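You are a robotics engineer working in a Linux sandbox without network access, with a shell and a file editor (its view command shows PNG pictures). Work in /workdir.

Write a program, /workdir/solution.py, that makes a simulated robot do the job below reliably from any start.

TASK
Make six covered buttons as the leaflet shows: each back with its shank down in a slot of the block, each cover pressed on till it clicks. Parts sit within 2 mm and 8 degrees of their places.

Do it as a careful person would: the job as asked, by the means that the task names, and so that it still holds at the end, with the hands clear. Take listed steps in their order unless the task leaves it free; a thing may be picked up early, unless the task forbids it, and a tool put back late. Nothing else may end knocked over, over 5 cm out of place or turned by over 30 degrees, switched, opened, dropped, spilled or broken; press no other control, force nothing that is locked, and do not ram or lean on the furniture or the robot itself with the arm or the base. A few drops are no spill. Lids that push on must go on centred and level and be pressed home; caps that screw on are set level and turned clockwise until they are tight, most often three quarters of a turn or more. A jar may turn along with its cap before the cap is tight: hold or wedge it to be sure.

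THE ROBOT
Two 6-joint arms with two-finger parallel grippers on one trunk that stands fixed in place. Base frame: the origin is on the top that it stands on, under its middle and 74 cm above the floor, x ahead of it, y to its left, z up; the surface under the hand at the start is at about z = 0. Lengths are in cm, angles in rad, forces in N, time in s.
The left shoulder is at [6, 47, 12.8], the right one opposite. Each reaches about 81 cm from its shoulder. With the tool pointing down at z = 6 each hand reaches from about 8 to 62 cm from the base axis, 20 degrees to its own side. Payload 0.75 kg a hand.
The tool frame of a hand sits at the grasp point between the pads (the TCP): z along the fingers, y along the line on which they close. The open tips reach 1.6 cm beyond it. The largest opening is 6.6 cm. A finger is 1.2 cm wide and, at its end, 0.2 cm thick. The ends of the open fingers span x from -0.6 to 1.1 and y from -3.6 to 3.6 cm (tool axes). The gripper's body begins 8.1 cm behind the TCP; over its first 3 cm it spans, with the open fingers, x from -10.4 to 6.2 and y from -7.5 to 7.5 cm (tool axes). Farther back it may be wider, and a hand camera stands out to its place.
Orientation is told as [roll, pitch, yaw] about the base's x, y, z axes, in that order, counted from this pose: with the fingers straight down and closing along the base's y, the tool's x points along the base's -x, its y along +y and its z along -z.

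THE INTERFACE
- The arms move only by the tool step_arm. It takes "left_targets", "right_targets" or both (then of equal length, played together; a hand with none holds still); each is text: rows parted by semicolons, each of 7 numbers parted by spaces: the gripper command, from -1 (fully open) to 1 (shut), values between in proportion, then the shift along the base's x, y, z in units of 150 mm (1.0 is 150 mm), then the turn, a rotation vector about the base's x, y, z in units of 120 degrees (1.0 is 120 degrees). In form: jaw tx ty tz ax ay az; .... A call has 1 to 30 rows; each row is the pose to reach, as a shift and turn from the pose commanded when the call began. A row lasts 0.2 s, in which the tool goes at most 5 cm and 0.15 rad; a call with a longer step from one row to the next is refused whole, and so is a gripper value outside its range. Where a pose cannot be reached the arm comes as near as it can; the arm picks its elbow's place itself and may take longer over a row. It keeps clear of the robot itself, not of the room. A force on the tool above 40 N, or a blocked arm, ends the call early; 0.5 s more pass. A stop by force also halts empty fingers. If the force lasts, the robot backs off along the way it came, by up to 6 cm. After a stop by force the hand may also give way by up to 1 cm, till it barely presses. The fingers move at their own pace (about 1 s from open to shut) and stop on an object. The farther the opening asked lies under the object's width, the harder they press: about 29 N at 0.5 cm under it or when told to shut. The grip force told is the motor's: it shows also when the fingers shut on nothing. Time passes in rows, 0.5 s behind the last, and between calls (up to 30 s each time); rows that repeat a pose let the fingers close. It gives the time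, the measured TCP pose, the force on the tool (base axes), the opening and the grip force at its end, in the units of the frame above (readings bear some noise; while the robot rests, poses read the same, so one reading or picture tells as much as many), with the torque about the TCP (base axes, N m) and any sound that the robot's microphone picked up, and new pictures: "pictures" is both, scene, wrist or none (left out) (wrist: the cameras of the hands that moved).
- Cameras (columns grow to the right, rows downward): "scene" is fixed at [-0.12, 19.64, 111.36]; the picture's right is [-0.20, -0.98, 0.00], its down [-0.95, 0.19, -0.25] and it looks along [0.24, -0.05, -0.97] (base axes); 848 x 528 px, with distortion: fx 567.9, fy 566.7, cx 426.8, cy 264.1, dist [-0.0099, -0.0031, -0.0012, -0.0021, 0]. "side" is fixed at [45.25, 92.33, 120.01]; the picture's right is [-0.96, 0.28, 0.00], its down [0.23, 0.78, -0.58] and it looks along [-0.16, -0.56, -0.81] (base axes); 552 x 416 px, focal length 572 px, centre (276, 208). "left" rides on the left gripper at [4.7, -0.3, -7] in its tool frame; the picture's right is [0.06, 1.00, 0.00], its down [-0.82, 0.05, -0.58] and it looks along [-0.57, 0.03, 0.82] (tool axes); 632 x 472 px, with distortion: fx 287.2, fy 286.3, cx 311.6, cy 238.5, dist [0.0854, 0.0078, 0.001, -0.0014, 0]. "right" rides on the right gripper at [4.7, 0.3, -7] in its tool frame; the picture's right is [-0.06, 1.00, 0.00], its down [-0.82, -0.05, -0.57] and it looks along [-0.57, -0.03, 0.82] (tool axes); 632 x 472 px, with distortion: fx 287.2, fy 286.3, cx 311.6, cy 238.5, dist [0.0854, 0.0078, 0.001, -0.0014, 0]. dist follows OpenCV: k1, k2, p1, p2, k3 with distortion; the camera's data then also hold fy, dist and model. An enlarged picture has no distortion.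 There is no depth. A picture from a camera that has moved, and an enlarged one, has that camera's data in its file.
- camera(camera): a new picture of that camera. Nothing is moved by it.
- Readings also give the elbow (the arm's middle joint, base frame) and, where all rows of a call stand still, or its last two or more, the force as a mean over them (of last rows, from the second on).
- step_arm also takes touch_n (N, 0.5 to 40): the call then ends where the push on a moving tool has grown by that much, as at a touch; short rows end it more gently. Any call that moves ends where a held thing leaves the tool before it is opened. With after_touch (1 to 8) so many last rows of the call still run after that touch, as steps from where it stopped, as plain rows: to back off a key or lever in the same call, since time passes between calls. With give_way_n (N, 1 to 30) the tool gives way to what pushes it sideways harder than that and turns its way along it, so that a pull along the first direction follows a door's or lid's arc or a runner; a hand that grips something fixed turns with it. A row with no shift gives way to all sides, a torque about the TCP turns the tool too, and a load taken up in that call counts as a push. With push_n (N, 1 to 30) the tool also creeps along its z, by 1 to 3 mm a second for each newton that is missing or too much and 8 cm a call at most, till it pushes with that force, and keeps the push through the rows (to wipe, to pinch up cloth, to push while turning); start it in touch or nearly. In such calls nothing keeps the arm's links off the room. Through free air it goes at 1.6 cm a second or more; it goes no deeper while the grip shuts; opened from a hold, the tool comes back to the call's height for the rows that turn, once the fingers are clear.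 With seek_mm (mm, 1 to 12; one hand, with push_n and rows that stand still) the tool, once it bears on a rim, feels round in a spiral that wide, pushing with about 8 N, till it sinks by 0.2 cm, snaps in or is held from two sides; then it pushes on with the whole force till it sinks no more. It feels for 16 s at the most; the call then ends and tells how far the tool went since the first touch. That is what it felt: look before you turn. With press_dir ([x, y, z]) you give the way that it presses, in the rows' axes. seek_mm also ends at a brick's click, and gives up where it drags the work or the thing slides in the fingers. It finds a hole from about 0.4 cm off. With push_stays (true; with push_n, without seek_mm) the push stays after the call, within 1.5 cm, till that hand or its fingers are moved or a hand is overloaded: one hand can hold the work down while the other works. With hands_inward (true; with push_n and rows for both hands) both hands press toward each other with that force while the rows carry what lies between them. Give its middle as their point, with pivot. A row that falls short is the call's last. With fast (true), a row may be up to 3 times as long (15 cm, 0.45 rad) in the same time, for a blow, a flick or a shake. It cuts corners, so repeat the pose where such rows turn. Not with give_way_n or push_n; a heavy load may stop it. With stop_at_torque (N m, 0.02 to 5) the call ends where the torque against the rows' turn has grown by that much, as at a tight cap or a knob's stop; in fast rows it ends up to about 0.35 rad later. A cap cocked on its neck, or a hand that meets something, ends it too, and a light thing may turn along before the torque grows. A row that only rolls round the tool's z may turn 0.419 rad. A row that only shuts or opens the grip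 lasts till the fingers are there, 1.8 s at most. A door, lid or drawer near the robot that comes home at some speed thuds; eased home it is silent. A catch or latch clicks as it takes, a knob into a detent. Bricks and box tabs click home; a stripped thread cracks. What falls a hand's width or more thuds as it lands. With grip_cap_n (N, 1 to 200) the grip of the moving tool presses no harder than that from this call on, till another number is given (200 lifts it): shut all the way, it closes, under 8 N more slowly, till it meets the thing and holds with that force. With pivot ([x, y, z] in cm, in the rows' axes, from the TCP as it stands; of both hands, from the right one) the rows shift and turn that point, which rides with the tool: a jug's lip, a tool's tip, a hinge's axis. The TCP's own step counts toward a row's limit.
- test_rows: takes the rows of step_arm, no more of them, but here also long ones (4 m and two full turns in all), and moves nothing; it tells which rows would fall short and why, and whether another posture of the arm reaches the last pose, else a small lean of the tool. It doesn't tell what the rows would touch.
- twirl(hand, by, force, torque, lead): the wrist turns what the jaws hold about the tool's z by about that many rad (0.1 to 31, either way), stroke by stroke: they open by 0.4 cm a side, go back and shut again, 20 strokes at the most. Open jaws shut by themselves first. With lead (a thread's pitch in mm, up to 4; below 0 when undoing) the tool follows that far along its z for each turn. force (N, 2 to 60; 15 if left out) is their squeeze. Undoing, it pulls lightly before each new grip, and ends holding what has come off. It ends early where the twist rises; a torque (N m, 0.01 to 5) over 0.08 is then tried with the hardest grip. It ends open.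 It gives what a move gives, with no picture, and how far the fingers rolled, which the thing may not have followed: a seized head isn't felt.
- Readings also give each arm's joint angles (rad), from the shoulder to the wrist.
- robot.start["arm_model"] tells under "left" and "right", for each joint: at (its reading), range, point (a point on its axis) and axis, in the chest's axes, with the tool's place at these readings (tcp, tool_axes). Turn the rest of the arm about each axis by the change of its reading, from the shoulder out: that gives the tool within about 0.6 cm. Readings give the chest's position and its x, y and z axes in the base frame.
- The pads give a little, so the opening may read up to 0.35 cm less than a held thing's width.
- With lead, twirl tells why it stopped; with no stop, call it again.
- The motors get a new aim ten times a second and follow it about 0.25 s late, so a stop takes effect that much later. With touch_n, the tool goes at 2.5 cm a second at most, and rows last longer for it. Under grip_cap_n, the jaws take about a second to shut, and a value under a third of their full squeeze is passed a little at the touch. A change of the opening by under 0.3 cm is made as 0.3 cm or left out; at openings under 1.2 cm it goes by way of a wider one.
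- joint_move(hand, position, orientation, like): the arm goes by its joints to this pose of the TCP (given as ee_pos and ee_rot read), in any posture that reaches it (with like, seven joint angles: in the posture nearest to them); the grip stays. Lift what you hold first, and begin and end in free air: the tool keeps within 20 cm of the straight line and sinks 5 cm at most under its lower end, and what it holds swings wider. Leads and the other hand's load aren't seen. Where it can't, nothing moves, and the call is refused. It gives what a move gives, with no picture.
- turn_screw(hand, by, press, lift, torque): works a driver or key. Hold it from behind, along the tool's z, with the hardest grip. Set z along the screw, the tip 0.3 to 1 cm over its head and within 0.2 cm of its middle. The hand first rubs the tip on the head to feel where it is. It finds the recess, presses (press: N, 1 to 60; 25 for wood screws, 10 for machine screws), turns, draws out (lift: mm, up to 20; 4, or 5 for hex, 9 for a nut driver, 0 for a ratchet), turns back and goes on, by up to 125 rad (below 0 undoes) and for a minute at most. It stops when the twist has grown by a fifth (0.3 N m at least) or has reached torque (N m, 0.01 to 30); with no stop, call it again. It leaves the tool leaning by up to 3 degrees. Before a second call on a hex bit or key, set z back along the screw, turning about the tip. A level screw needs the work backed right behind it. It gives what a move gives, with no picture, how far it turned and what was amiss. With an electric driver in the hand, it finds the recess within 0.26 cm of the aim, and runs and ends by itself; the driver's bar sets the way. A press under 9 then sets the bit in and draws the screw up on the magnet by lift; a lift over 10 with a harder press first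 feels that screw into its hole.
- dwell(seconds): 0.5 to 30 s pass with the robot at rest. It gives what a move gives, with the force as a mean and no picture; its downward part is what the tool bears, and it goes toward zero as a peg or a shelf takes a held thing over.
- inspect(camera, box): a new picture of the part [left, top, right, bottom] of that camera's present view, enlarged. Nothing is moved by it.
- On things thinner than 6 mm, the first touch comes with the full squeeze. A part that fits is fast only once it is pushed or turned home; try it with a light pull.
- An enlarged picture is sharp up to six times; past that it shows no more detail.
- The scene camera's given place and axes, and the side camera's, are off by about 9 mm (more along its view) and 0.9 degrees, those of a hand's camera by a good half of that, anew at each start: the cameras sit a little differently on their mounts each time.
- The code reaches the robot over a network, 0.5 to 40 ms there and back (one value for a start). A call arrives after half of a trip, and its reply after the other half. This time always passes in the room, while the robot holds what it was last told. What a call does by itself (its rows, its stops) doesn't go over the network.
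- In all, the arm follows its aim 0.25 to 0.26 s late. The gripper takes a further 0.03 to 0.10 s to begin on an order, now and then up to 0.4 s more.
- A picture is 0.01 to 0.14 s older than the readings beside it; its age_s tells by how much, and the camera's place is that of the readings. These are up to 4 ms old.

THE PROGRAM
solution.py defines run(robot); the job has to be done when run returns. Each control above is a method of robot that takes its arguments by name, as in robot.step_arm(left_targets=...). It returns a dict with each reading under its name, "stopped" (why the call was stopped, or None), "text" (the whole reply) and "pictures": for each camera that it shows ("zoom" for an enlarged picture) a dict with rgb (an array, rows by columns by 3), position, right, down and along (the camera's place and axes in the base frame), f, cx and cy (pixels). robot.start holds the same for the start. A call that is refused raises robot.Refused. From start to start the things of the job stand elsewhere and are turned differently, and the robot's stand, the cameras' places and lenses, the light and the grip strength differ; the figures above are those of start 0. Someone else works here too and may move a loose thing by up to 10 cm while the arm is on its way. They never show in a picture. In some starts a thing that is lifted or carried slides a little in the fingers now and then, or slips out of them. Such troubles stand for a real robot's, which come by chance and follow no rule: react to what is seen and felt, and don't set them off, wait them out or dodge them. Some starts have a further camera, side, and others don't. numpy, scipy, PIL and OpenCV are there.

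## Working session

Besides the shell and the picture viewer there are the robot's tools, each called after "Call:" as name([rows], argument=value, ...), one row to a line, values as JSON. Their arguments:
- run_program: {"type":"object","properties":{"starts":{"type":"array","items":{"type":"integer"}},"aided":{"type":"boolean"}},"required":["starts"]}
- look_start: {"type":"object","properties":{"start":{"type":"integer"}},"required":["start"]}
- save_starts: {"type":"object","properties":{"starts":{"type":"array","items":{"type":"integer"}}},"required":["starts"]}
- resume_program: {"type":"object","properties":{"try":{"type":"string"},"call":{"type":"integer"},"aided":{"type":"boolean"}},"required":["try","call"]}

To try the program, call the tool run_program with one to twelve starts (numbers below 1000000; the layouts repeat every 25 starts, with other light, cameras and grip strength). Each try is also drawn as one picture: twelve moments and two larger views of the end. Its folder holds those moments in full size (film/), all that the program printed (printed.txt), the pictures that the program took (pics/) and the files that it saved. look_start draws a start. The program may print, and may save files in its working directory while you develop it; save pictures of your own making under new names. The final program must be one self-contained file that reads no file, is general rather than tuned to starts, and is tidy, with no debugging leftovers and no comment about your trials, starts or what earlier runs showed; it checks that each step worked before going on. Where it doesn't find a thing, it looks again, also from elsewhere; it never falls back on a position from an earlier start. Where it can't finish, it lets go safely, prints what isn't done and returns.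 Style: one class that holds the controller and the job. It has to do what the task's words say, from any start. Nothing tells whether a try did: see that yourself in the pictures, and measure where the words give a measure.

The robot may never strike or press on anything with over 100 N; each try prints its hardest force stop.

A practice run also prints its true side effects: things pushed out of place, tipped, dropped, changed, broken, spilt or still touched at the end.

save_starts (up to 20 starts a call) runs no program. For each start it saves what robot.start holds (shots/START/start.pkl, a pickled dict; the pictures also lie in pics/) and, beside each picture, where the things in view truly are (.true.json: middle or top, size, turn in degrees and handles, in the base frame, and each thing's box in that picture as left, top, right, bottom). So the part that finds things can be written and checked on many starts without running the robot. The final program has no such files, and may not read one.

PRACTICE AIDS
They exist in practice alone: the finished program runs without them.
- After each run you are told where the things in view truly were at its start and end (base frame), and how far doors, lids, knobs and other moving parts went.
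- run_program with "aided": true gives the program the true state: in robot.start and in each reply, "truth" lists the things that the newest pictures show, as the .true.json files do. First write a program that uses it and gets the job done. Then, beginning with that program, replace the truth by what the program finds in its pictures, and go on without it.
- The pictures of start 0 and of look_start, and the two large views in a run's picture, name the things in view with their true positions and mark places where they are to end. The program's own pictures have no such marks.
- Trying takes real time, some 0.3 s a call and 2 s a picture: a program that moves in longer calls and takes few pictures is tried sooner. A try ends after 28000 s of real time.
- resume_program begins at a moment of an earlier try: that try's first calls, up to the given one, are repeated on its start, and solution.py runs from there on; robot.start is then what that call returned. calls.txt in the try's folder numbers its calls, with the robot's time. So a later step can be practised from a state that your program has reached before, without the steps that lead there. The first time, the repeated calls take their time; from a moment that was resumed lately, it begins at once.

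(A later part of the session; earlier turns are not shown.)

Call:
run_program(starts=[0,1,2,5,6,7,9,10,19,20,21,24], aided=true)

```text
start 0: the program ran to its end; ended at 735 s after 473 calls; force stops 0; side effects: none; picture: runs/015_start0/film.png
truly, at the start (base frame, cm): large button back middle [16.4, 22.9, 0.8], turned 77.0 degrees; large button back middle [38.1, 40.9, 1.6], turned -3.0 degrees; large button back middle [28.4, 49.9, 1.6], turned -157.0 degrees; small button back middle [38.5, 48.1, 1.6], turned -3.0 degrees; small button back middle [22.7, 25.3, 0.8], turned 64.0 degrees; small button back middle [15.5, 28.5, 0.8], turned -88.0 degrees; blue button cover middle [48.1, -21.7, 0.7], turned 123.0 degrees; yellow button cover middle [20.0, 4.8, 0.7], turned -148.0 degrees; red button cover middle [31.1, -6.2, 1.5], turned 78.0 degrees; green button cover middle [29.4, -17.1, 1.5], turned -94.0 degrees; pink button cover middle [38.0, -10.6, 1.5], turned -94.0 degrees; orange button cover middle [15.5, -8.3, 0.7], turned -144.0 degrees; cover board middle [34.0, -10.2, 0.4], turned -94.0 degrees; button block middle [33.7, 14.0, 1.0], turned -90.0 degrees; button leaflet middle [57.4, 15.1, 13.3], turned -89.0 degrees; back board middle [34.2, 41.1, 0.8], turned -93.0 degrees
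truly, at the end (base frame, cm): large button back middle [36.8, 7.2, 2.0], turned 90.0 degrees; large button back middle [36.8, 14.0, 2.0], turned 90.0 degrees; large button back middle [36.8, 20.8, 2.0], turned -90.0 degrees; small button back middle [30.2, 20.8, 2.0], turned -90.0 degrees; small button back middle [30.2, 7.2, 2.0], turned 90.0 degrees; small button back middle [30.2, 14.0, 2.0], turned -90.0 degrees; blue button cover middle [36.8, 20.8, 2.8], turned -172.0 degrees; yellow button cover middle [36.8, 14.0, 2.8], turned -117.0 degrees; red button cover middle [36.8, 7.2, 2.8], turned 95.0 degrees; green button cover middle [30.2, 20.8, 2.8], turned -32.0 degrees; pink button cover middle [30.2, 14.0, 2.8], turned -50.0 degrees; orange button cover middle [30.2, 7.2, 2.8], turned -128.0 degrees; orange neckerchief middle [36.4, -47.4, 2.0], its own corners [[34.7, -60.5, 0.1], [40.9, -47.5, 0.1], [42.8, -33.0, 0.1], [24.0, -45.4, 0.1]], 24% lying open; back board middle [34.1, 41.1, 0.8], turned -93.0 degrees; yellow t-shirt middle [32.5, 78.0, 2.2], its own corners (two of the hem, then the upper outer ends) [[37.5, 80.3, 0.3], [32.1, 77.4, 0.2], [29.3, 84.2, 0.1], [36.9, 66.5, 0.1]], the middle of its top edge [28.0, 74.5, 0.2], 22% lying open; button block middle [33.7, 14.0, 1.0], turned -90.0 degrees
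All six buttons are made.
873 s real, 97 pictures

start 1: the program ran to its end; ended at 784 s after 483 calls; force stops 0; side effects: none; picture: runs/015_start1/film.png
truly, at the start (base frame, cm): large button back middle [32.7, 54.7, 0.8], turned 95.0 degrees; large button back middle [32.7, 39.0, 1.6], turned 0.0 degrees; large button back middle [25.6, 36.9, 1.6], turned -2.0 degrees; small button back middle [32.7, 46.2, 1.6], turned 0.0 degrees; small button back middle [46.0, 46.3, 0.8], turned 18.0 degrees; small button back middle [19.4, 32.4, 0.8], turned -18.0 degrees; blue button cover middle [54.7, -26.0, 0.7], turned 106.0 degrees; yellow button cover middle [12.0, -5.1, 0.7], turned 131.0 degrees; red button cover middle [21.6, -11.9, 1.5], turned -34.0 degrees; green button cover middle [24.7, -18.2, 1.5], turned -90.0 degrees; pink button cover middle [32.7, -11.0, 1.5], turned -90.0 degrees; orange button cover middle [47.0, -16.5, 0.7], turned -153.0 degrees; cover board middle [28.7, -11.0, 0.4], turned -90.0 degrees; button leaflet middle [50.2, 15.2, 13.3], turned -86.0 degrees; button block middle [28.7, 14.0, 1.0], turned -90.0 degrees; back board middle [28.7, 39.0, 0.8], turned -90.0 degrees
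truly, at the end (base frame, cm): large button back middle [31.8, 14.0, 2.0], turned 90.0 degrees; large button back middle [31.8, 7.2, 2.0], turned 90.0 degrees; large button back middle [31.8, 20.9, 2.0], turned 90.0 degrees; small button back middle [25.2, 14.0, 2.0], turned 90.0 degrees; small button back middle [25.2, 20.8, 2.0], turned -90.0 degrees; blue button cover middle [31.8, 20.9, 2.8], turned 60.0 degrees; yellow button cover middle [31.8, 14.0, 2.8], turned 146.0 degrees; red button cover middle [31.8, 7.2, 2.8], turned 132.0 degrees; green button cover middle [25.2, 20.8, 2.8], turned -45.0 degrees; pink button cover middle [25.2, 14.0, 2.8], turned -105.0 degrees; orange button cover middle [25.2, 7.2, 2.8], turned -73.0 degrees; orange neckerchief middle [31.4, -47.3, 2.0], its own corners [[29.8, -60.5, 0.1], [35.9, -47.4, 0.1], [37.8, -33.0, 0.1], [19.0, -45.4, 0.1]], 24% lying open; back board middle [28.4, 38.8, 0.8], turned -91.0 degrees; yellow t-shirt middle [27.5, 78.0, 2.2], its own corners (two of the hem, then the upper outer ends) [[32.5, 80.4, 0.3], [27.1, 77.4, 0.2], [24.2, 84.2, 0.1], [31.9, 66.5, 0.1]], the middle of its top edge [23.0, 74.5, 0.2], 22% lying open; button block middle [28.7, 14.0, 1.0], turned -90.0 degrees; button leaflet middle [50.2, 15.2, 13.3], turned -86.0 degrees
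Setback: the orange cover is not where it was seen.
All six buttons are made.
922 s real, 105 pictures

start 2: the program ran to its end; ended at 737 s after 450 calls; force stops 0; side effects: none; picture: runs/015_start2/film.png
truly, at the start (base frame, cm): large button back middle [13.5, 4.4, 0.8], turned -90.0 degrees; large button back middle [32.7, 34.0, 1.6], turned 0.0 degrees; large button back middle [45.0, 46.4, 0.8], turned 114.0 degrees; small button back middle [32.7, 41.2, 1.6], turned 0.0 degrees; small button back middle [17.9, 13.9, 0.8], turned 166.0 degrees; small button back middle [21.3, 34.0, 1.6], turned 6.0 degrees; blue button cover middle [38.6, -17.0, 1.1], turned 26.0 degrees; yellow button cover middle [28.9, -7.9, 1.5], turned -153.0 degrees; red button cover middle [8.9, -2.0, 0.7], turned 90.0 degrees; green button cover middle [24.7, -23.2, 1.5], turned -90.0 degrees; pink button cover middle [32.7, -16.0, 1.5], turned -90.0 degrees; orange button cover middle [14.6, -17.0, 0.7], turned -68.0 degrees; button leaflet middle [50.4, 9.6, 13.3], turned -95.0 degrees; cover board middle [28.7, -16.0, 0.4], turned -90.0 degrees; button block middle [28.7, 9.0, 1.0], turned -90.0 degrees; back board middle [28.7, 34.0, 0.8], turned -90.0 degrees
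truly, at the end (base frame, cm): large button back middle [31.8, 2.2, 2.0], turned -90.0 degrees; large button back middle [31.8, 8.9, 2.0], turned 90.0 degrees; large button back middle [31.8, 15.8, 2.0], turned 90.0 degrees; small button back middle [25.2, 15.8, 2.0], turned 90.0 degrees; small button back middle [25.2, 2.2, 2.0], turned -90.0 degrees; small button back middle [25.2, 8.9, 2.0], turned 91.0 degrees; blue button cover middle [31.8, 15.8, 2.8], turned -49.0 degrees; yellow button cover middle [31.8, 8.9, 2.8], turned -152.0 degrees; red button cover middle [31.8, 2.2, 2.8], turned 60.0 degrees; green button cover middle [25.2, 15.8, 2.8], turned -43.0 degrees; pink button cover middle [25.2, 8.9, 2.8], turned -49.0 degrees; orange button cover middle [25.2, 2.2, 2.8], turned -50.0 degrees; orange neckerchief middle [31.4, -52.4, 2.0], its own corners [[29.7, -65.5, 0.1], [35.9, -52.5, 0.1], [37.8, -38.0, 0.1], [19.0, -50.4, 0.1]], 24% lying open; back board middle [28.3, 33.8, 0.8], turned -92.0 degrees; yellow t-shirt middle [27.5, 73.0, 2.2], its own corners (two of the hem, then the upper outer ends) [[32.5, 75.3, 0.3], [27.1, 72.4, 0.2], [24.3, 79.2, 0.1], [31.9, 61.5, 0.1]], the middle of its top edge [23.0, 69.5, 0.2], 22% lying open; cover board middle [28.7, -16.0, 0.4], turned -90.0 degrees
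All six buttons are made.
859 s real, 96 pictures

start 5: the program ran to its end; ended at 804 s after 511 calls; force stops 1, the hardest at 44 N; side effects: none; picture: runs/015_start5/film.png
truly, at the start (base frame, cm): large button back middle [25.2, 56.2, 0.8], turned 151.0 degrees; large button back middle [37.7, 44.0, 1.6], turned 0.0 degrees; large button back middle [17.7, 28.6, 0.8], turned -117.0 degrees; small button back middle [37.7, 51.2, 1.6], turned 0.0 degrees; small button back middle [27.7, 33.7, 1.6], turned -102.0 degrees; small button back middle [47.9, 52.2, 0.8], turned 57.0 degrees; blue button cover middle [20.2, 2.6, 0.7], turned -63.0 degrees; yellow button cover middle [19.4, -14.4, 0.7], turned -132.0 degrees; red button cover middle [46.7, -8.9, 0.7], turned 98.0 degrees; green button cover middle [29.7, -13.2, 1.5], turned -90.0 degrees; pink button cover middle [37.7, -6.0, 1.5], turned -90.0 degrees; orange button cover middle [48.2, -16.8, 0.7], turned 22.0 degrees; orange neckerchief middle [36.4, -42.4, 2.0], its own corners [[34.7, -55.5, 0.1], [40.9, -42.5, 0.1], [42.8, -28.0, 0.1], [24.0, -40.4, 0.1]], 24% lying open; back board middle [33.7, 44.0, 0.8], turned -90.0 degrees; button block middle [33.7, 19.0, 1.0], turned -90.0 degrees; button leaflet middle [58.3, 21.7, 13.3], turned -94.0 degrees
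truly, at the end (base frame, cm): large button back middle [36.8, 25.8, 2.0], turned 90.0 degrees; large button back middle [36.8, 19.0, 2.0], turned 90.0 degrees; large button back middle [36.8, 12.2, 2.0], turned -90.0 degrees; small button back middle [30.2, 19.0, 2.0], turned -90.0 degrees; small button back middle [30.2, 12.2, 2.0], turned -90.0 degrees; small button back middle [30.2, 25.8, 2.0], turned -90.0 degrees; blue button cover middle [36.8, 25.8, 2.8], turned -17.0 degrees; yellow button cover middle [36.8, 19.0, 2.8], turned -101.0 degrees; red button cover middle [36.8, 12.2, 2.8], turned -173.0 degrees; green button cover middle [30.2, 25.8, 2.8], turned -32.0 degrees; pink button cover middle [30.2, 19.0, 2.8], turned -70.0 degrees; orange button cover middle [30.2, 12.2, 2.8], turned 126.0 degrees; back board middle [33.7, 43.8, 0.8], turned -90.0 degrees; orange neckerchief middle [36.4, -42.4, 2.0], its own corners [[34.7, -55.5, 0.1], [40.9, -42.5, 0.1], [42.8, -28.0, 0.1], [24.0, -40.4, 0.1]], 24% lying open; button block middle [33.7, 19.0, 1.0], turned -90.0 degrees; button leaflet middle [58.3, 21.7, 13.3], turned -94.0 degrees
Setback: the pink cover does not sit well in the fingers.
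Setback: the left arm was stopped: stopped in row 1 (left hand): the force on the tool passed its limit at 44 N (the readings are from after the stop); the commanded pose is now the measured one.
All six buttons are made.
949 s real, 107 pictures

start 6: the program ran to its end; ended at 756 s after 461 calls; force stops 0; side effects: none; picture: runs/015_start6/film.png
truly, at the start (base frame, cm): large button back middle [21.1, 39.7, 1.6], turned 67.0 degrees; large button back middle [32.7, 39.0, 1.6], turned 0.0 degrees; large button back middle [37.1, 54.9, 0.8], turned 145.0 degrees; small button back middle [32.7, 46.2, 1.6], turned 0.0 degrees; small button back middle [14.9, 35.1, 0.8], turned -69.0 degrees; small button back middle [43.3, 42.0, 0.8], turned -141.0 degrees; blue button cover middle [20.7, -26.5, 0.7], turned 173.0 degrees; yellow button cover middle [31.9, -1.3, 1.5], turned -167.0 degrees; red button cover middle [12.5, -4.6, 0.7], turned -155.0 degrees; green button cover middle [24.7, -18.2, 1.5], turned -90.0 degrees; pink button cover middle [32.7, -11.0, 1.5], turned -90.0 degrees; orange button cover middle [51.7, -20.1, 0.7], turned 17.0 degrees; cover board middle [28.7, -11.0, 0.4], turned -90.0 degrees; button leaflet middle [49.7, 15.2, 13.3], turned -87.0 degrees; button block middle [28.7, 14.0, 1.0], turned -90.0 degrees; back board middle [28.7, 39.0, 0.8], turned -90.0 degrees
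truly, at the end (base frame, cm): large button back middle [31.8, 14.1, 2.0], turned 90.0 degrees; large button back middle [31.8, 7.2, 2.0], turned 90.0 degrees; large button back middle [31.8, 20.8, 2.0], turned 90.0 degrees; small button back middle [25.2, 20.8, 2.0], turned 91.0 degrees; small button back middle [25.2, 14.0, 2.0], turned 90.0 degrees; blue button cover middle [31.8, 20.8, 2.8], turned -126.0 degrees; yellow button cover middle [31.8, 14.1, 2.8], turned -150.0 degrees; red button cover middle [31.8, 7.2, 2.8], turned -153.0 degrees; green button cover middle [25.2, 20.8, 2.8], turned -44.0 degrees; pink button cover middle [25.2, 14.0, 2.8], turned 77.0 degrees; orange button cover middle [25.2, 7.2, 2.8], turned 64.0 degrees; orange neckerchief middle [31.4, -47.3, 2.0], its own corners [[29.8, -60.5, 0.1], [35.9, -47.4, 0.1], [37.8, -33.0, 0.1], [19.0, -45.4, 0.1]], 24% lying open; back board middle [28.7, 39.0, 0.8], turned -90.0 degrees; yellow t-shirt middle [27.5, 78.0, 2.2], its own corners (two of the hem, then the upper outer ends) [[32.5, 80.4, 0.3], [27.1, 77.4, 0.2], [24.2, 84.2, 0.1], [31.9, 66.5, 0.1]], the middle of its top edge [23.0, 74.5, 0.2], 22% lying open; button block middle [28.7, 14.0, 1.0], turned -90.0 degrees; button leaflet middle [49.7, 15.2, 13.3], turned -87.0 degrees
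All six buttons are made.
876 s real, 97 pictures

start 7: the program ran to its end; ended at 883 s after 523 calls; force stops 0; side effects: none; picture: runs/015_start7/film.png
truly, at the start (base frame, cm): large button back middle [31.9, 50.8, 0.8], turned 36.0 degrees; large button back middle [32.7, 34.0, 1.6], turned 0.0 degrees; large button back middle [8.6, 30.9, 0.8], turned -6.0 degrees; small button back middle [32.7, 41.2, 1.6], turned 0.0 degrees; small button back middle [44.2, 37.6, 0.8], turned 159.0 degrees; small button back middle [13.6, 4.5, 0.8], turned -6.0 degrees; blue button cover middle [15.5, -27.4, 0.7], turned 44.0 degrees; yellow button cover middle [14.4, -14.9, 0.7], turned 64.0 degrees; red button cover middle [15.3, -7.2, 0.7], turned 169.0 degrees; green button cover middle [24.8, -23.6, 1.5], turned -92.0 degrees; pink button cover middle [33.1, -16.7, 1.5], turned -92.0 degrees; orange button cover middle [37.1, -9.2, 1.5], turned -178.0 degrees; button block middle [28.7, 9.0, 1.0], turned -90.0 degrees; cover board middle [29.1, -16.5, 0.4], turned -92.0 degrees; back board middle [28.7, 34.0, 0.8], turned -90.0 degrees; button leaflet middle [53.3, 9.7, 13.3], turned -87.0 degrees
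truly, at the end (base frame, cm): large button back middle [31.8, 15.8, 2.0], turned 90.0 degrees; large button back middle [31.8, 2.2, 2.0], turned 90.0 degrees; large button back middle [31.8, 9.1, 2.0], turned 91.0 degrees; small button back middle [25.2, 15.8, 2.0], turned 90.0 degrees; small button back middle [25.2, 9.0, 2.0], turned 90.0 degrees; small button back middle [25.2, 2.3, 2.0], turned 90.0 degrees; blue button cover middle [31.8, 15.8, 2.8], turned 121.0 degrees; yellow button cover middle [31.8, 9.1, 2.8], turned 96.0 degrees; red button cover middle [31.8, 2.2, 2.8], turned -172.0 degrees; green button cover middle [25.2, 15.8, 2.8], turned -77.0 degrees; pink button cover middle [25.2, 9.0, 2.8], turned -43.0 degrees; orange button cover middle [25.2, 2.3, 2.8], turned 110.0 degrees; orange neckerchief middle [31.4, -52.3, 2.0], its own corners [[29.8, -65.5, 0.1], [35.9, -52.4, 0.1], [37.8, -38.0, 0.1], [19.0, -50.4, 0.1]], 24% lying open; back board middle [28.7, 34.0, 0.8], turned -90.0 degrees; yellow t-shirt middle [27.5, 73.0, 2.2], its own corners (two of the hem, then the upper outer ends) [[32.5, 75.4, 0.3], [27.1, 72.4, 0.2], [24.2, 79.2, 0.1], [31.9, 61.5, 0.1]], the middle of its top edge [23.0, 69.5, 0.2], 22% lying open; cover board middle [29.1, -16.5, 0.4], turned -92.0 degrees
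Setback: the small back is not where it was seen.
Setback: the green cover is not home.
Setback: the green cover is not where it was seen.
All six buttons are made.
998 s real, 128 pictures

start 9: the program ran to its end; ended at 779 s after 484 calls; force stops 0; side effects: none; picture: runs/015_start9/film.png
truly, at the start (base frame, cm): large button back middle [19.9, 50.3, 0.8], turned 34.0 degrees; large button back middle [37.7, 44.0, 1.6], turned 0.0 degrees; large button back middle [27.3, 54.3, 1.6], turned -136.0 degrees; small button back middle [37.7, 51.2, 1.6], turned 0.0 degrees; small button back middle [50.0, 54.7, 0.8], turned 74.0 degrees; small button back middle [30.2, 62.5, 0.8], turned -26.0 degrees; blue button cover middle [56.5, -16.1, 0.7], turned 62.0 degrees; yellow button cover middle [24.3, -24.5, 0.7], turned -76.0 degrees; red button cover middle [19.2, 0.8, 0.7], turned -64.0 degrees; green button cover middle [30.4, -14.4, 1.5], turned -95.0 degrees; pink button cover middle [39.0, -8.0, 1.5], turned -95.0 degrees; orange button cover middle [19.6, 9.2, 0.7], turned 2.0 degrees; orange neckerchief middle [36.4, -42.4, 2.0], its own corners [[34.7, -55.5, 0.1], [40.9, -42.5, 0.1], [42.8, -28.0, 0.1], [24.0, -40.4, 0.1]], 24% lying open; back board middle [33.7, 44.0, 0.8], turned -90.0 degrees; button block middle [33.7, 19.0, 1.0], turned -90.0 degrees; button leaflet middle [57.6, 18.3, 13.3], turned -87.0 degrees
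truly, at the end (base frame, cm): large button back middle [36.8, 19.0, 2.0], turned 90.0 degrees; large button back middle [36.8, 12.2, 2.0], turned 90.0 degrees; large button back middle [36.8, 25.8, 2.0], turned -89.0 degrees; small button back middle [30.2, 12.2, 2.0], turned -90.0 degrees; small button back middle [30.2, 19.0, 2.0], turned 90.0 degrees; small button back middle [30.2, 25.8, 2.0], turned -89.0 degrees; blue button cover middle [36.8, 25.8, 2.8], turned 108.0 degrees; yellow button cover middle [36.8, 19.0, 2.8], turned -38.0 degrees; red button cover middle [36.8, 12.2, 2.8], turned -32.0 degrees; green button cover middle [30.2, 25.8, 2.8], turned -88.0 degrees; pink button cover middle [30.2, 19.0, 2.8], turned -56.0 degrees; orange button cover middle [30.2, 12.2, 2.8], turned 15.0 degrees; orange neckerchief middle [36.4, -42.4, 2.0], its own corners [[34.7, -55.5, 0.1], [40.9, -42.5, 0.1], [42.8, -28.0, 0.1], [24.0, -40.4, 0.1]], 24% lying open; back board middle [33.8, 44.1, 0.8], turned -90.0 degrees; button block middle [33.7, 19.0, 1.0], turned -90.0 degrees; yellow t-shirt middle [32.5, 83.0, 2.2], its own corners (two of the hem, then the upper outer ends) [[37.5, 85.3, 0.3], [32.1, 82.4, 0.2], [29.3, 89.2, 0.1], [36.9, 71.5, 0.1]], the middle of its top edge [28.0, 79.5, 0.2], 22% lying open
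All six buttons are made.
897 s real, 96 pictures

start 10: the program ran to its end; ended at 829 s after 504 calls; force stops 0; side effects: none; picture: runs/015_start10/film.png
truly, at the start (base frame, cm): large button back middle [57.2, 45.4, 0.8], turned 78.0 degrees; large button back middle [37.7, 39.0, 1.6], turned 0.0 degrees; large button back middle [25.7, 32.3, 1.4], turned -87.0 degrees; small button back middle [37.7, 46.2, 1.6], turned 0.0 degrees; small button back middle [23.4, 54.1, 0.8], turned 11.0 degrees; small button back middle [23.0, 24.3, 0.8], turned -129.0 degrees; blue button cover middle [49.2, -13.3, 0.7], turned -130.0 degrees; yellow button cover middle [20.7, 3.5, 0.7], turned 9.0 degrees; red button cover middle [21.2, -20.5, 0.7], turned 169.0 degrees; green button cover middle [29.7, -18.2, 1.5], turned -90.0 degrees; pink button cover middle [37.7, -11.0, 1.5], turned -90.0 degrees; orange button cover middle [11.3, -5.2, 0.7], turned -47.0 degrees; cover board middle [33.7, -11.0, 0.4], turned -90.0 degrees; back board middle [33.7, 39.0, 0.8], turned -90.0 degrees; button block middle [33.7, 14.0, 1.0], turned -90.0 degrees; button leaflet middle [57.7, 15.0, 13.3], turned -95.0 degrees
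truly, at the end (base frame, cm): large button back middle [36.8, 14.0, 2.0], turned -90.0 degrees; large button back middle [36.8, 7.2, 2.0], turned 90.0 degrees; large button back middle [36.8, 20.8, 2.0], turned 90.0 degrees; small button back middle [30.2, 14.0, 2.0], turned 90.0 degrees; small button back middle [30.2, 20.8, 2.0], turned -91.0 degrees; blue button cover middle [36.8, 20.8, 2.8], turned -70.0 degrees; yellow button cover middle [36.8, 14.0, 2.8], turned 39.0 degrees; red button cover middle [36.8, 7.2, 2.8], turned -171.0 degrees; green button cover middle [30.2, 20.8, 2.8], turned -31.0 degrees; pink button cover middle [30.2, 14.0, 2.8], turned -47.0 degrees; orange button cover middle [30.2, 7.2, 2.8], turned -48.0 degrees; orange neckerchief middle [36.4, -47.4, 2.0], its own corners [[34.7, -60.5, 0.1], [40.9, -47.5, 0.1], [42.8, -33.0, 0.1], [24.0, -45.4, 0.1]], 24% lying open; back board middle [33.8, 39.0, 0.8], turned -90.0 degrees; yellow t-shirt middle [32.5, 78.0, 2.2], its own corners (two of the hem, then the upper outer ends) [[37.5, 80.3, 0.3], [32.1, 77.4, 0.2], [29.3, 84.2, 0.1], [36.9, 66.5, 0.1]], the middle of its top edge [28.0, 74.5, 0.2], 22% lying open; button block middle [33.7, 14.0, 1.0], turned -90.0 degrees; cover board middle [33.7, -11.0, 0.4], turned -90.0 degrees
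Setback: the large back is gone from under the hand.
Setback: the blue cover is not where it was seen.
All six buttons are made.
932 s real, 115 pictures

start 19: the program ran to its end; ended at 728 s after 447 calls; force stops 0; side effects: none; picture: runs/015_start19/film.png
truly, at the start (base frame, cm): large button back middle [52.0, 50.5, 0.8], turned -160.0 degrees; large button back middle [37.7, 39.0, 1.6], turned 0.0 degrees; large button back middle [19.6, 44.7, 0.8], turned 128.0 degrees; small button back middle [37.7, 46.2, 1.6], turned 0.0 degrees; small button back middle [57.9, 43.1, 0.8], turned 82.0 degrees; small button back middle [21.3, 25.8, 0.8], turned -8.0 degrees; blue button cover middle [9.0, -9.9, 0.7], turned 106.0 degrees; yellow button cover middle [33.3, -1.9, 1.5], turned 75.0 degrees; red button cover middle [47.9, -20.9, 0.7], turned -124.0 degrees; green button cover middle [29.7, -18.2, 1.5], turned -90.0 degrees; pink button cover middle [37.7, -11.0, 1.5], turned -90.0 degrees; orange button cover middle [15.2, 4.0, 0.7], turned 176.0 degrees; orange neckerchief middle [36.4, -47.4, 2.0], its own corners [[34.7, -60.5, 0.1], [40.9, -47.5, 0.1], [42.8, -33.0, 0.1], [24.0, -45.4, 0.1]], 24% lying open; back board middle [33.7, 39.0, 0.8], turned -90.0 degrees; button block middle [33.7, 14.0, 1.0], turned -90.0 degrees; button leaflet middle [56.8, 11.3, 13.3], turned -92.0 degrees
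truly, at the end (base frame, cm): large button back middle [36.8, 20.8, 2.0], turned -90.0 degrees; large button back middle [36.8, 7.2, 2.0], turned 90.0 degrees; large button back middle [36.8, 14.0, 2.0], turned 90.0 degrees; small button back middle [30.2, 14.0, 2.0], turned 89.0 degrees; small button back middle [30.2, 20.8, 2.0], turned -90.0 degrees; small button back middle [30.2, 7.2, 2.0], turned 90.0 degrees; blue button cover middle [36.8, 20.8, 2.8], turned 150.0 degrees; yellow button cover middle [36.8, 14.0, 2.8], turned 92.0 degrees; red button cover middle [36.8, 7.2, 2.8], turned -79.0 degrees; green button cover middle [30.2, 20.8, 2.8], turned -30.0 degrees; pink button cover middle [30.2, 14.0, 2.8], turned -43.0 degrees; orange button cover middle [30.2, 7.2, 2.8], turned 178.0 degrees; orange neckerchief middle [36.4, -47.4, 2.0], its own corners [[34.7, -60.5, 0.1], [40.9, -47.5, 0.1], [42.8, -33.0, 0.1], [24.0, -45.4, 0.1]], 24% lying open; back board middle [33.7, 39.0, 0.8], turned -90.0 degrees; yellow t-shirt middle [32.5, 78.0, 2.2], its own corners (two of the hem, then the upper outer ends) [[37.5, 80.3, 0.3], [32.1, 77.4, 0.2], [29.3, 84.2, 0.1], [36.9, 66.5, 0.1]], the middle of its top edge [28.0, 74.5, 0.2], 22% lying open; button block middle [33.7, 14.0, 1.0], turned -90.0 degrees
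Setback: the large back is not where it was seen.
All six buttons are made.
868 s real, 103 pictures

start 20: the program ran to its end; ended at 723 s after 441 calls; force stops 0; side effects: none; picture: runs/015_start20/film.png
truly, at the start (base frame, cm): large button back middle [30.9, 55.1, 1.6], turned -135.0 degrees; large button back middle [38.5, 44.6, 1.6], turned -2.0 degrees; large button back middle [18.9, 14.0, 0.8], turned -129.0 degrees; small button back middle [38.7, 51.8, 1.6], turned -2.0 degrees; small button back middle [16.6, 36.7, 0.8], turned 21.0 degrees; small button back middle [21.1, 49.8, 0.8], turned 160.0 degrees; blue button cover middle [22.8, -5.2, 0.7], turned 20.0 degrees; yellow button cover middle [25.3, -22.1, 0.7], turned -133.0 degrees; red button cover middle [55.3, -18.2, 0.7], turned -9.0 degrees; green button cover middle [31.2, -12.3, 1.5], turned -89.0 degrees; pink button cover middle [39.1, -5.0, 1.5], turned -89.0 degrees; orange button cover middle [33.1, 4.8, 1.5], turned 11.0 degrees; orange neckerchief middle [36.4, -42.4, 2.0], its own corners [[34.7, -55.5, 0.1], [40.9, -42.5, 0.1], [42.8, -28.0, 0.1], [24.0, -40.4, 0.1]], 24% lying open; back board middle [34.5, 44.7, 0.8], turned -92.0 degrees; button block middle [33.7, 19.0, 1.0], turned -90.0 degrees; button leaflet middle [56.8, 18.9, 13.3], turned -87.0 degrees
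truly, at the end (base frame, cm): large button back middle [36.8, 25.8, 2.0], turned -90.0 degrees; large button back middle [36.8, 19.0, 2.0], turned 90.0 degrees; large button back middle [36.8, 12.2, 2.0], turned -90.0 degrees; small button back middle [30.2, 25.8, 2.0], turned -90.0 degrees; small button back middle [30.2, 12.2, 2.0], turned 90.0 degrees; small button back middle [30.2, 19.0, 2.0], turned 91.0 degrees; blue button cover middle [36.8, 25.8, 2.8], turned 63.0 degrees; yellow button cover middle [36.8, 19.0, 2.8], turned -56.0 degrees; red button cover middle [36.8, 12.2, 2.8], turned 53.0 degrees; green button cover middle [30.2, 25.8, 2.8], turned 32.0 degrees; pink button cover middle [30.2, 19.0, 2.8], turned -83.0 degrees; orange button cover middle [30.2, 12.2, 2.8], turned 16.0 degrees; orange neckerchief middle [36.4, -42.4, 2.0], its own corners [[34.7, -55.5, 0.1], [40.9, -42.5, 0.1], [42.8, -28.0, 0.1], [24.0, -40.4, 0.1]], 24% lying open; back board middle [34.5, 44.7, 0.8], turned -91.0 degrees; button block middle [33.7, 19.0, 1.0], turned -90.0 degrees; yellow t-shirt middle [32.5, 83.0, 2.2], its own corners (two of the hem, then the upper outer ends) [[37.5, 85.3, 0.3], [32.1, 82.4, 0.2], [29.3, 89.2, 0.1], [36.9, 71.5, 0.1]], the middle of its top edge [28.0, 79.5, 0.2], 22% lying open
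Setback: the blue cover is not where it was seen.
All six buttons are made.
884 s real, 103 pictures

start 21: the program ran to its end; ended at 786 s after 483 calls; force stops 0; side effects: none; picture: runs/015_start21/film.png
truly, at the start (base frame, cm): large button back middle [11.2, 32.7, 0.8], turned -97.0 degrees; large button back middle [37.7, 39.0, 1.6], turned 0.0 degrees; large button back middle [20.6, 22.1, 0.8], turned -56.0 degrees; small button back middle [37.7, 46.2, 1.6], turned 0.0 degrees; small button back middle [18.4, 7.0, 0.8], turned -59.0 degrees; small button back middle [22.9, 36.7, 0.8], turned 48.0 degrees; blue button cover middle [52.5, -31.0, 0.7], turned -93.0 degrees; yellow button cover middle [35.4, -3.0, 1.5], turned -18.0 degrees; red button cover middle [40.6, -17.2, 1.5], turned -31.0 degrees; green button cover middle [29.7, -18.2, 1.5], turned -90.0 degrees; pink button cover middle [37.7, -11.0, 1.5], turned -90.0 degrees; orange button cover middle [13.0, -7.6, 0.7], turned -148.0 degrees; cover board middle [33.7, -11.0, 0.4], turned -90.0 degrees; button block middle [33.7, 14.0, 1.0], turned -90.0 degrees; button leaflet middle [56.9, 11.4, 13.3], turned -80.0 degrees; back board middle [33.7, 39.0, 0.8], turned -90.0 degrees
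truly, at the end (base frame, cm): large button back middle [36.8, 20.8, 2.0], turned -90.0 degrees; large button back middle [36.8, 14.0, 2.0], turned 90.0 degrees; large button back middle [36.8, 7.2, 2.0], turned -90.0 degrees; small button back middle [30.2, 20.8, 2.0], turned 90.0 degrees; small button back middle [30.2, 7.2, 2.0], turned 90.0 degrees; small button back middle [30.2, 14.0, 2.0], turned 90.0 degrees; blue button cover middle [36.8, 20.8, 2.8], turned -2.0 degrees; yellow button cover middle [36.8, 14.0, 2.8], turned 53.0 degrees; red button cover middle [36.8, 7.2, 2.8], turned 16.0 degrees; green button cover middle [30.2, 20.8, 2.8], turned -30.0 degrees; pink button cover middle [30.2, 14.0, 2.8], turned -42.0 degrees; orange button cover middle [30.2, 7.2, 2.8], turned -132.0 degrees; orange neckerchief middle [36.4, -47.4, 2.0], its own corners [[34.7, -60.5, 0.1], [40.9, -47.5, 0.1], [42.8, -33.0, 0.1], [24.0, -45.4, 0.1]], 24% lying open; back board middle [33.6, 39.0, 0.8], turned -90.0 degrees; yellow t-shirt middle [32.5, 78.0, 2.2], its own corners (two of the hem, then the upper outer ends) [[37.5, 80.3, 0.3], [32.1, 77.4, 0.2], [29.3, 84.2, 0.1], [36.9, 66.5, 0.1]], the middle of its top edge [28.0, 74.5, 0.2], 22% lying open; button block middle [33.7, 14.0, 1.0], turned -90.0 degrees
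Setback: the large back is gone from under the hand.
All six buttons are made.
912 s real, 110 pictures

start 24: the program ran to its end; ended at 764 s after 482 calls; force stops 0; side effects: none; picture: runs/015_start24/film.png
truly, at the start (base frame, cm): large button back middle [27.4, 37.1, 1.6], turned -16.0 degrees; large button back middle [37.7, 39.0, 1.6], turned 0.0 degrees; large button back middle [30.8, 47.8, 1.6], turned 168.0 degrees; small button back middle [37.7, 46.2, 1.6], turned 0.0 degrees; small button back middle [16.2, 29.4, 0.8], turned 180.0 degrees; small button back middle [34.4, 57.2, 0.8], turned 147.0 degrees; blue button cover middle [51.1, -27.8, 0.7], turned 157.0 degrees; yellow button cover middle [18.4, 17.4, 0.7], turned -28.0 degrees; red button cover middle [19.5, 9.4, 0.7], turned -9.0 degrees; green button cover middle [30.4, -17.3, 1.5], turned -92.0 degrees; pink button cover middle [38.6, -10.4, 1.5], turned -92.0 degrees; cover board middle [34.6, -10.3, 0.4], turned -92.0 degrees; button block middle [33.7, 14.0, 1.0], turned -90.0 degrees; button leaflet middle [56.8, 14.7, 13.3], turned -94.0 degrees; back board middle [33.7, 39.0, 0.8], turned -90.0 degrees
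truly, at the end (base frame, cm): large button back middle [36.8, 20.9, 2.0], turned -90.0 degrees; large button back middle [36.8, 7.2, 2.0], turned 90.0 degrees; large button back middle [36.8, 14.1, 2.0], turned 90.0 degrees; small button back middle [30.2, 14.1, 2.0], turned 90.0 degrees; small button back middle [30.2, 7.2, 2.0], turned -90.0 degrees; small button back middle [30.2, 20.9, 2.0], turned 90.0 degrees; blue button cover middle [36.8, 20.9, 2.8], turned -116.0 degrees; yellow button cover middle [36.8, 14.1, 2.8], turned -13.0 degrees; red button cover middle [36.8, 7.2, 2.8], turned 20.0 degrees; green button cover middle [30.2, 20.9, 2.8], turned -32.0 degrees; pink button cover middle [30.2, 14.1, 2.8], turned -33.0 degrees; orange button cover middle [30.2, 7.2, 2.8], turned 38.0 degrees; orange neckerchief middle [36.4, -47.3, 2.0], its own corners [[34.8, -60.5, 0.1], [40.9, -47.4, 0.1], [42.8, -33.0, 0.1], [24.0, -45.4, 0.1]], 24% lying open; back board middle [33.8, 39.0, 0.8], turned -90.0 degrees; yellow t-shirt middle [32.5, 78.0, 2.2], its own corners (two of the hem, then the upper outer ends) [[37.5, 80.4, 0.3], [32.1, 77.4, 0.2], [29.2, 84.2, 0.1], [36.9, 66.5, 0.1]], the middle of its top edge [28.0, 74.5, 0.2], 22% lying open; button block middle [33.7, 14.0, 1.0], turned -90.0 degrees
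Setback: the large back is not where it was seen.
All six buttons are made.
868 s real, 104 pictures
```

```bash
cd /workdir; grep -n SETBACK runs/015_start*/log.txt | sed 's/runs.015_start//; s/.log.txt//' | cut -c1-260; grep -h 'check_slot(small back, 5) ->' runs/015_start{1,6,10}/log.txt; grep -c '! ' runs/015_start*/log.txt | sed 's/.*start//' | tr '\n' ' '; grep -h '! ' runs/015_start*/log.txt | grep -v "'snap'" | cut -c1-220; for s in runs/015_*; do echo -n "$(grep -c 'feel_in.*False' $s/log.txt) "; done
```

```text
1:319:308   pick(right, orange cover[ 47.42 -16.     1.8 ]t0y-1m0.84) SETBACK the orange cover is not where it was seen pic65 gaps 6.6 6.58
10:22:27   pick(left, large back[25.04 32.9   1.8 ]t0y4m0.81) SETBACK the large back is gone from under the hand pic15 gaps 5.51 6.6
10:301:294   pick(right, blue cover[ 49.52 -12.84   1.8 ]t0y8m0.87) SETBACK the blue cover is not where it was seen pic68 gaps 6.6 6.6
19:70:67   pick(left, large back[51.89 50.06  1.8 ]t0y109m0.84) SETBACK the large back is not where it was seen pic24 gaps 6.55 6.59
20:275:265   pick(left, blue cover[22.85 -5.01  1.28]t1y-0m0.87) SETBACK the blue cover is not where it was seen pic60 gaps 6.6 5.75
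21:22:28   pick(left, large back[20.27 21.69  1.8 ]t0y35m0.87) SETBACK the large back is gone from under the hand pic15 gaps 5.5 6.6
24:20:26   pick(left, large back[28.   36.99  1.8 ]t0y72m0.77) SETBACK the large back is not where it was seen pic14 gaps 6.61 6.61
5:412:407   insert(4) SETBACK the pink cover does not sit well in the fingers pic76 gaps 3.29 4.68
5:419:414   set_gap(left, 4.70) SETBACK the left arm was stopped: stopped in row 1 (left hand): the force on the tool passed its limit at 44 N (the readings are from after the stop); the commanded pose is now the measured one pic76 gaps 3.84 4.68
7:108:102   pick(left, small back[14.23  5.19  1.8 ]t0y84m0.85) SETBACK the small back is not where it was seen pic29 gaps 6.54 6.61
7:458:457  do_step(green cover, 3) SETBACK the green cover is not home pic96 gaps 6.58 4.69
7:469:470   pick(left, green cover[26.34 16.39  1.8 ]t0y-3m0.83) SETBACK the green cover is not where it was seen pic105 gaps 6.58 4.69
137  check_slot(small back, 5) -> 0.01 TRUE [25.2, 7.2, 2.0] 0
133  check_slot(small back, 5) -> -0.08 TRUE [25.2, 7.2, 2.0] 0
138  check_slot(small back, 5) -> 0.02 TRUE [30.2, 7.2, 2.0] 0
0/log.txt:6 1/log.txt:6 10/log.txt:6 19/log.txt:6 2/log.txt:6 20/log.txt:6 21/log.txt:6 24/log.txt:6 5/log.txt:7 6/log.txt:6 7/log.txt:6 9/log.txt:6 414     ! {'stopped': 'stopped in row 1 (left hand): the force on the tool passed its limit at 44 N (the readings are from after the stop); the commanded pose is now the measured one', 'stopped in row 1 (left hand)': 'th
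1 1 0 0 0 0 0 0 1 1 0 0 
```

```bash
cd /workdir && grep -A75 'do_step(pink' runs/015_start5/log.txt | grep -v plan_grasp | cut -c1-200 | head -110
```

```text
371 do_step(pink cover, 4) @727s
371  pick(left, pink cover[37.6  -6.34  1.8 ]t0y15m0.80) @727s
373   glance(left, [37.6  -6.34  1.8 ], 8) -> (pink cover[37.64 -6.33  2.16]t2y-1m0.89) 
375   refit(pic73, pink cover, [37.64 -6.33  2.16]t2y-1) -> [37.59 -6.2   2.28]t2y-1 
378   nudge(left, [ 0.03  0.04 -0.23]) ->  [37.62 -6.19  2.85]t18y-61
379   nudge(left, [-0.04  0.05 -0.11]) ->  [37.5  -6.09  2.62]t18y-61
380   set_gap(left, 0) ->  3.29 [37.78 -5.94  2.6 ]t18y-60 room 4.7
381  insert(4) @741s
383   refit(pic74, pink cover, [30.01 18.73  7.21]t0y14) -> [29.83 18.85  7.4 ]t1y14 
383   track_block(pic74) ->  [33.63 18.72  2.  ]t0y-1 [ 0.    0.   -0.12] [ 1.64  0.35 -5.2 ] held pink cover[ 0.12 -0.    0.12]t16y-59m0.00
385   refit(pic75, pink cover, [30.24 18.68  4.95]t0y14) -> [30.19 18.72  5.  ]t0y14 
385   track_block(pic75) ->  [33.64 18.76  2.  ]t0y-1 [ 0.    0.   -0.11] [ 1.46  0.34 -5.2 ] held pink cover[ 0.17 -0.    0.05]t16y-59m0.00
386    nudge(left, (-0.04, 0.06, -0.60)) ->  [30.21 18.71  4.55]t16y-46
387    nudge(left, [-0.   -0.   -0.56], 3) ->  [30.28 18.64  4.34]t16y-46
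388    nudge(left, [-0.03  0.06 -0.22]) ->  [30.28 18.65  4.31]t16y-46
389    nudge(left, [0.   0.   0.72]) ->  [30.07 18.85  4.59]t16y-46
390    nudge(left, (0.13, -0.11, 0)) ->  [30.12 18.78  4.54]t16y-46
391    nudge(left, (0.09, -0.06, 0)) ->  [30.16 18.81  4.35]t16y-46
392    nudge(left, (0.07, -0.08, 0.16)) ->  [30.32 18.59  4.58]t17y-46
393    nudge(left, (-0.05, 0.08, 0)) ->  [30.35 18.61  4.7 ]t17y-46
394    nudge(left, (-0.08, 0.07, -0.19)) ->  [30.27 18.84  4.49]t16y-46
395    nudge(left, (-0.02, -0.10, 0)) ->  [30.21 18.73  4.39]t16y-46
396    nudge(left, [-0.  -0.  -0.4], 3) ->  [30.28 18.6   4.34]t16y-46
397    nudge(left, [-0.04  0.11 -0.22]) ->  [30.28 18.61  4.31]t16y-46
398    nudge(left, [0.   0.   0.72]) ->  [30.25 18.77  4.61]t16y-46
399    nudge(left, (-0.00, -0.05, 0)) ->  [30.23 18.78  4.61]t16y-46
400    nudge(left, (0.01, -0.05, 0)) ->  [30.22 18.64  4.52]t17y-47
401    nudge(left, (0.02, 0.05, 0)) ->  [30.16 18.75  4.44]t16y-46
402    nudge(left, (0.07, -0.03, 0)) ->  [30.26 18.72  4.35]t16y-46
403    nudge(left, [-0.   -0.   -0.36], 3) ->  [30.26 18.69  4.31]t16y-46
404    nudge(left, [-0.02  0.01 -0.22]) ->  [30.24 18.69  4.24]t16y-46
405    nudge(left, [0.   0.   0.72]) ->  [30.17 18.74  4.77]t17y-46
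405   feel_in(4) -> False 
407   refit(pic76, pink cover, [30.18 18.73  4.97]t0y14) -> None 
407   insert(4) SETBACK the pink cover does not sit well in the fingers pic76 gaps 3.29 4.68
408 set_gap(left, 0) ->  3.29 [30.29 18.63  5.06]t17y-46 room 7.2
408 lay_down(left) @791s
411  nudge(left, [-0.   -0.   -0.35], 2) ->  [21.14 19.86  2.06]t17y-59
412  nudge(left, [-0.   -0.   -0.35], 2) ->  [21.13 19.92  1.77]t16y-59
413  nudge(left, [-0.   -0.   -0.35], 2) ->  [21.14 19.91  1.76]t16y-59
414     ! {'stopped': 'stopped in row 1 (left hand): the force on the tool passed its limit at 44 N (the readings are from after the stop); the commanded pose is now the measured one', 'stopped in row
414   set_gap(left, 4.70) SETBACK the left arm was stopped: stopped in row 1 (left hand): the force on the tool passed its limit at 44 N (the readings are from after the stop); the commanded pose is n
414 survey() @801s
417  find_block(pic77, (15, -10), (48, 38)) -> None 
424 survey() ->  (green cover[ 29.45 -13.55   1.8 ]t0y6m0.90, pink cover[21.12 19.67  1.8 ]t0y3m0.82) leaflet [48.64 21.87  0.  ]t0y-5
      TRUTH large back [36.8, 25.8, 2.0] T0; large back [36.8, 19.0, 2.0] T0; large back [36.8, 12.2, 2.0] T0; small back [30.2, 19.0, 2.0] T0; small back [30.2, 12.2, 2.0] T0; small back [30.2, 25.8,
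424 do_step(pink cover, 4) @819s
424  pick(left, pink cover[21.12 19.67  1.8 ]t0y3m0.82) @820s
427   glance(left, [21.12 19.67  1.8 ], 8) -> (pink cover[21.21 19.73  1.26]t1y-6m0.87) 
429   refit(pic86, pink cover, [21.21 19.73  1.26]t1y-6) -> [21.16 19.71  1.28]t1y-6 
432   set_gap(left, 0) ->  3.29 [21.27 19.45  1.68]t1y-66 room 4.1
433  insert(4) @834s
435   refit(pic87, pink cover, [30.32 18.88  6.16]t0y15) -> [30.42 18.81  6.21]t0y15 
435   track_block(pic87) ->  [33.71 18.78  2.  ]t0y-1 [ 0.    0.   -0.06] [ 0.61 -0.02 -5.2 ] held pink cover[0.25 0.01 0.42]t0y-60m0.00
437   refit(pic88, pink cover, [30.11 18.88  4.87]t0y14) -> [30.12 18.88  4.86]t0y14 
437   track_block(pic88) ->  [33.7  18.78  2.  ]t0y-0 [ 0.    0.   -0.06] [ 0.39 -0.   -5.2 ] held pink cover[0.25 0.02 0.44]t1y-60m0.00
438    nudge(left, (0.06, -0.05, -0.45)) ->  [30.34 18.6   4.93]t0y-46
439    nudge(left, [-0.  -0.  -0.6], 3) ->  [30.33 18.61  4.3 ]t1y-46
440    nudge(left, [-0.  -0.  -0.5], 3) ->  [30.31 18.62  3.95]t1y-46
440   feel_in(4) -> True 
441   set_gap(left, 4.70) ->  4.68 [30.26 18.7   3.64]t2y-46 room 6.1
442  check_slot(pink cover, 4) @848s
444   track_block(pic89) ->  [33.68 18.78  2.  ]t0y-1 [ 0.    0.   -0.03] [ 0.26  0.08 -5.2 ] held None
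444   refit(pic89, pink cover, [30.19 18.81  3.5 ]t0y-1) -> [30.16 18.84  3.54]t1y-1 
444  check_slot(pink cover, 4) -> 0.04 TRUE [30.1, 19.0, 3.0] 0
444  press(pink cover, 4, 0.04) @849s
445   set_gap(left, 0) ->  0.0 [30.32 18.65  9.05]t1y-46 room 11.5
447   nudge(left, [ 0.01  0.15 -0.97], 4) ->  [30.45 18.39  5.15]t1y-45
448     ! {'heard': 'snap'}
451  check_slot(pink cover, 4) @860s
453   track_block(pic90) ->  [33.68 18.78  2.  ]t0y-1 [ 0.  0. -0.] [ 0.39  0.16 -5.2 ] held None
453   refit(pic90, pink cover, [30.18 18.81  3.5 ]t0y-1) -> [30.19 18.84  3.43]t1y-1 
453  check_slot(pink cover, 4) -> -0.07 TRUE [30.2, 19.0, 2.8] 0
453 do_step(green cover, 3) @862s
453  pick(right, green cover[ 29.45 -13.55   1.8 ]t0y6m0.90) @863s
456   glance(right, [ 29.45 -13.55   1.8 ], 8) -> (green cover[ 29.37 -13.32   2.11]t1y0m0.92) 
458   refit(pic92, green cover, [ 29.37 -13.32   2.11]t1y0) -> [ 29.41 -13.32   2.13]t1y0 
461   set_gap(right, 0) ->  3.29 [ 29.75 -13.12   2.38]t1y45 room 4.8
462  lay_down(right) @876s
465   nudge(right, [-0.   -0.   -0.35], 2) ->  [19.67 -6.58  2.08]t0y75
466   nudge(right, [-0.   -0.   -0.35], 2) ->  [19.64 -6.64  1.68]t1y75
467   nudge(right, [-0.   -0.   -0.35], 2) ->  [19.64 -6.62  1.68]t0y75
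468   set_gap(right, 4.70) ->  4.65 [20.22 -6.79  1.67]t0y74 room 4.2
469  pick(left, green cover[19.49 -6.94  1.39]t0y30m1.00) @887s
473   glance(left, [19.49 -6.94  1.39], 8) -> (green cover[19.68 -7.12  1.35]t1y3m0.86) 
475   refit(pic94, green cover, [19.68 -7.12  1.35]t1y3) -> [19.68 -7.11  1.35]t0y3 
479   nudge(left, [ 0.05 -0.04 -0.13]) ->  [19.76 -7.3   1.77]t0y-72
480   set_gap(left, 0) ->  3.25 [19.77 -7.24  1.69]t0y-72 room 4.2
481  insert(3) @904s
483   refit(pic95, green cover, [30.1  25.55  7.07]t0y29) -> [30.13 25.58  7.17]t0y29 
483   track_block(pic95) ->  [33.66 18.79  2.  ]t0y-0 [ 0.    0.   -0.14] [ 0.42 -0.38 -5.2 ] held green cover[0.2  0.02 0.32]t0y-75m0.00
485   refit(pic96, green cover, [30.05 25.63  4.92]t0y30) -> [30.05 25.62  4.91]t0y30 
485   track_block(pic96) ->  [33.63 18.83  2.  ]t0y-0 [ 0.    0.   -0.14] [ 0.34 -0.37 -5.2 ] held green cover[0.2  0.02 0.33]t0y-75m0.00
486    nudge(left, (0.09, 0.03, -0.49)) ->  [30.28 25.55  4.7 ]t0y-45
487    nudge(left, [-0.   -0.   -0.47], 3) ->  [30.29 25.52  4.23]t0y-45
488    nudge(left, [-0.  -0.  -0.5], 3) ->  [30.32 25.54  3.75]t1y-45
488   feel_in(3) -> True 
489   set_gap(left, 4.70) ->  4.65 [30.26 25.59  3.56]t1y-45 room 6.0
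490  check_slot(green cover, 3) @920s
492   track_block(pic97) ->  [33.62 18.82  2.  ]t0y-1 [ 0.    0.   -0.06] [ 0.03  0.06 -5.2 ] held None
492   refit(pic97, green cover, [30.18 25.65  3.5 ]t0y-1) -> [30.17 25.66  3.49]t0y-1 
492  check_slot(green cover, 3) -> -0.01 TRUE [30.1, 25.9, 3.0] 0
492  press(green cover, 3, -0.01) @921s
493   set_gap(left, 0) ->  0.0 [30.45 25.65  9.23]t1y-45 room 11.7
495     ! {'heard': 'snap'}
495   nudge(left, [ 0.02  0.08 -0.88], 4) ->  [30.38 25.4   5.04]t1y-45
498  check_slot(green cover, 3) @931s
500   track_block(pic98) ->  [33.62 18.84  2.  ]t0y-0 [ 0.    0.   -0.07] [ 0.27  0.09 -5.2 ] held None
500   refit(pic98, green cover, [30.17 25.67  3.5 ]t0y-0) -> [30.19 25.67  3.41]t0y-0 
500  check_slot(green cover, 3) -> -0.09 TRUE [30.2, 25.8, 2.8] 0
```

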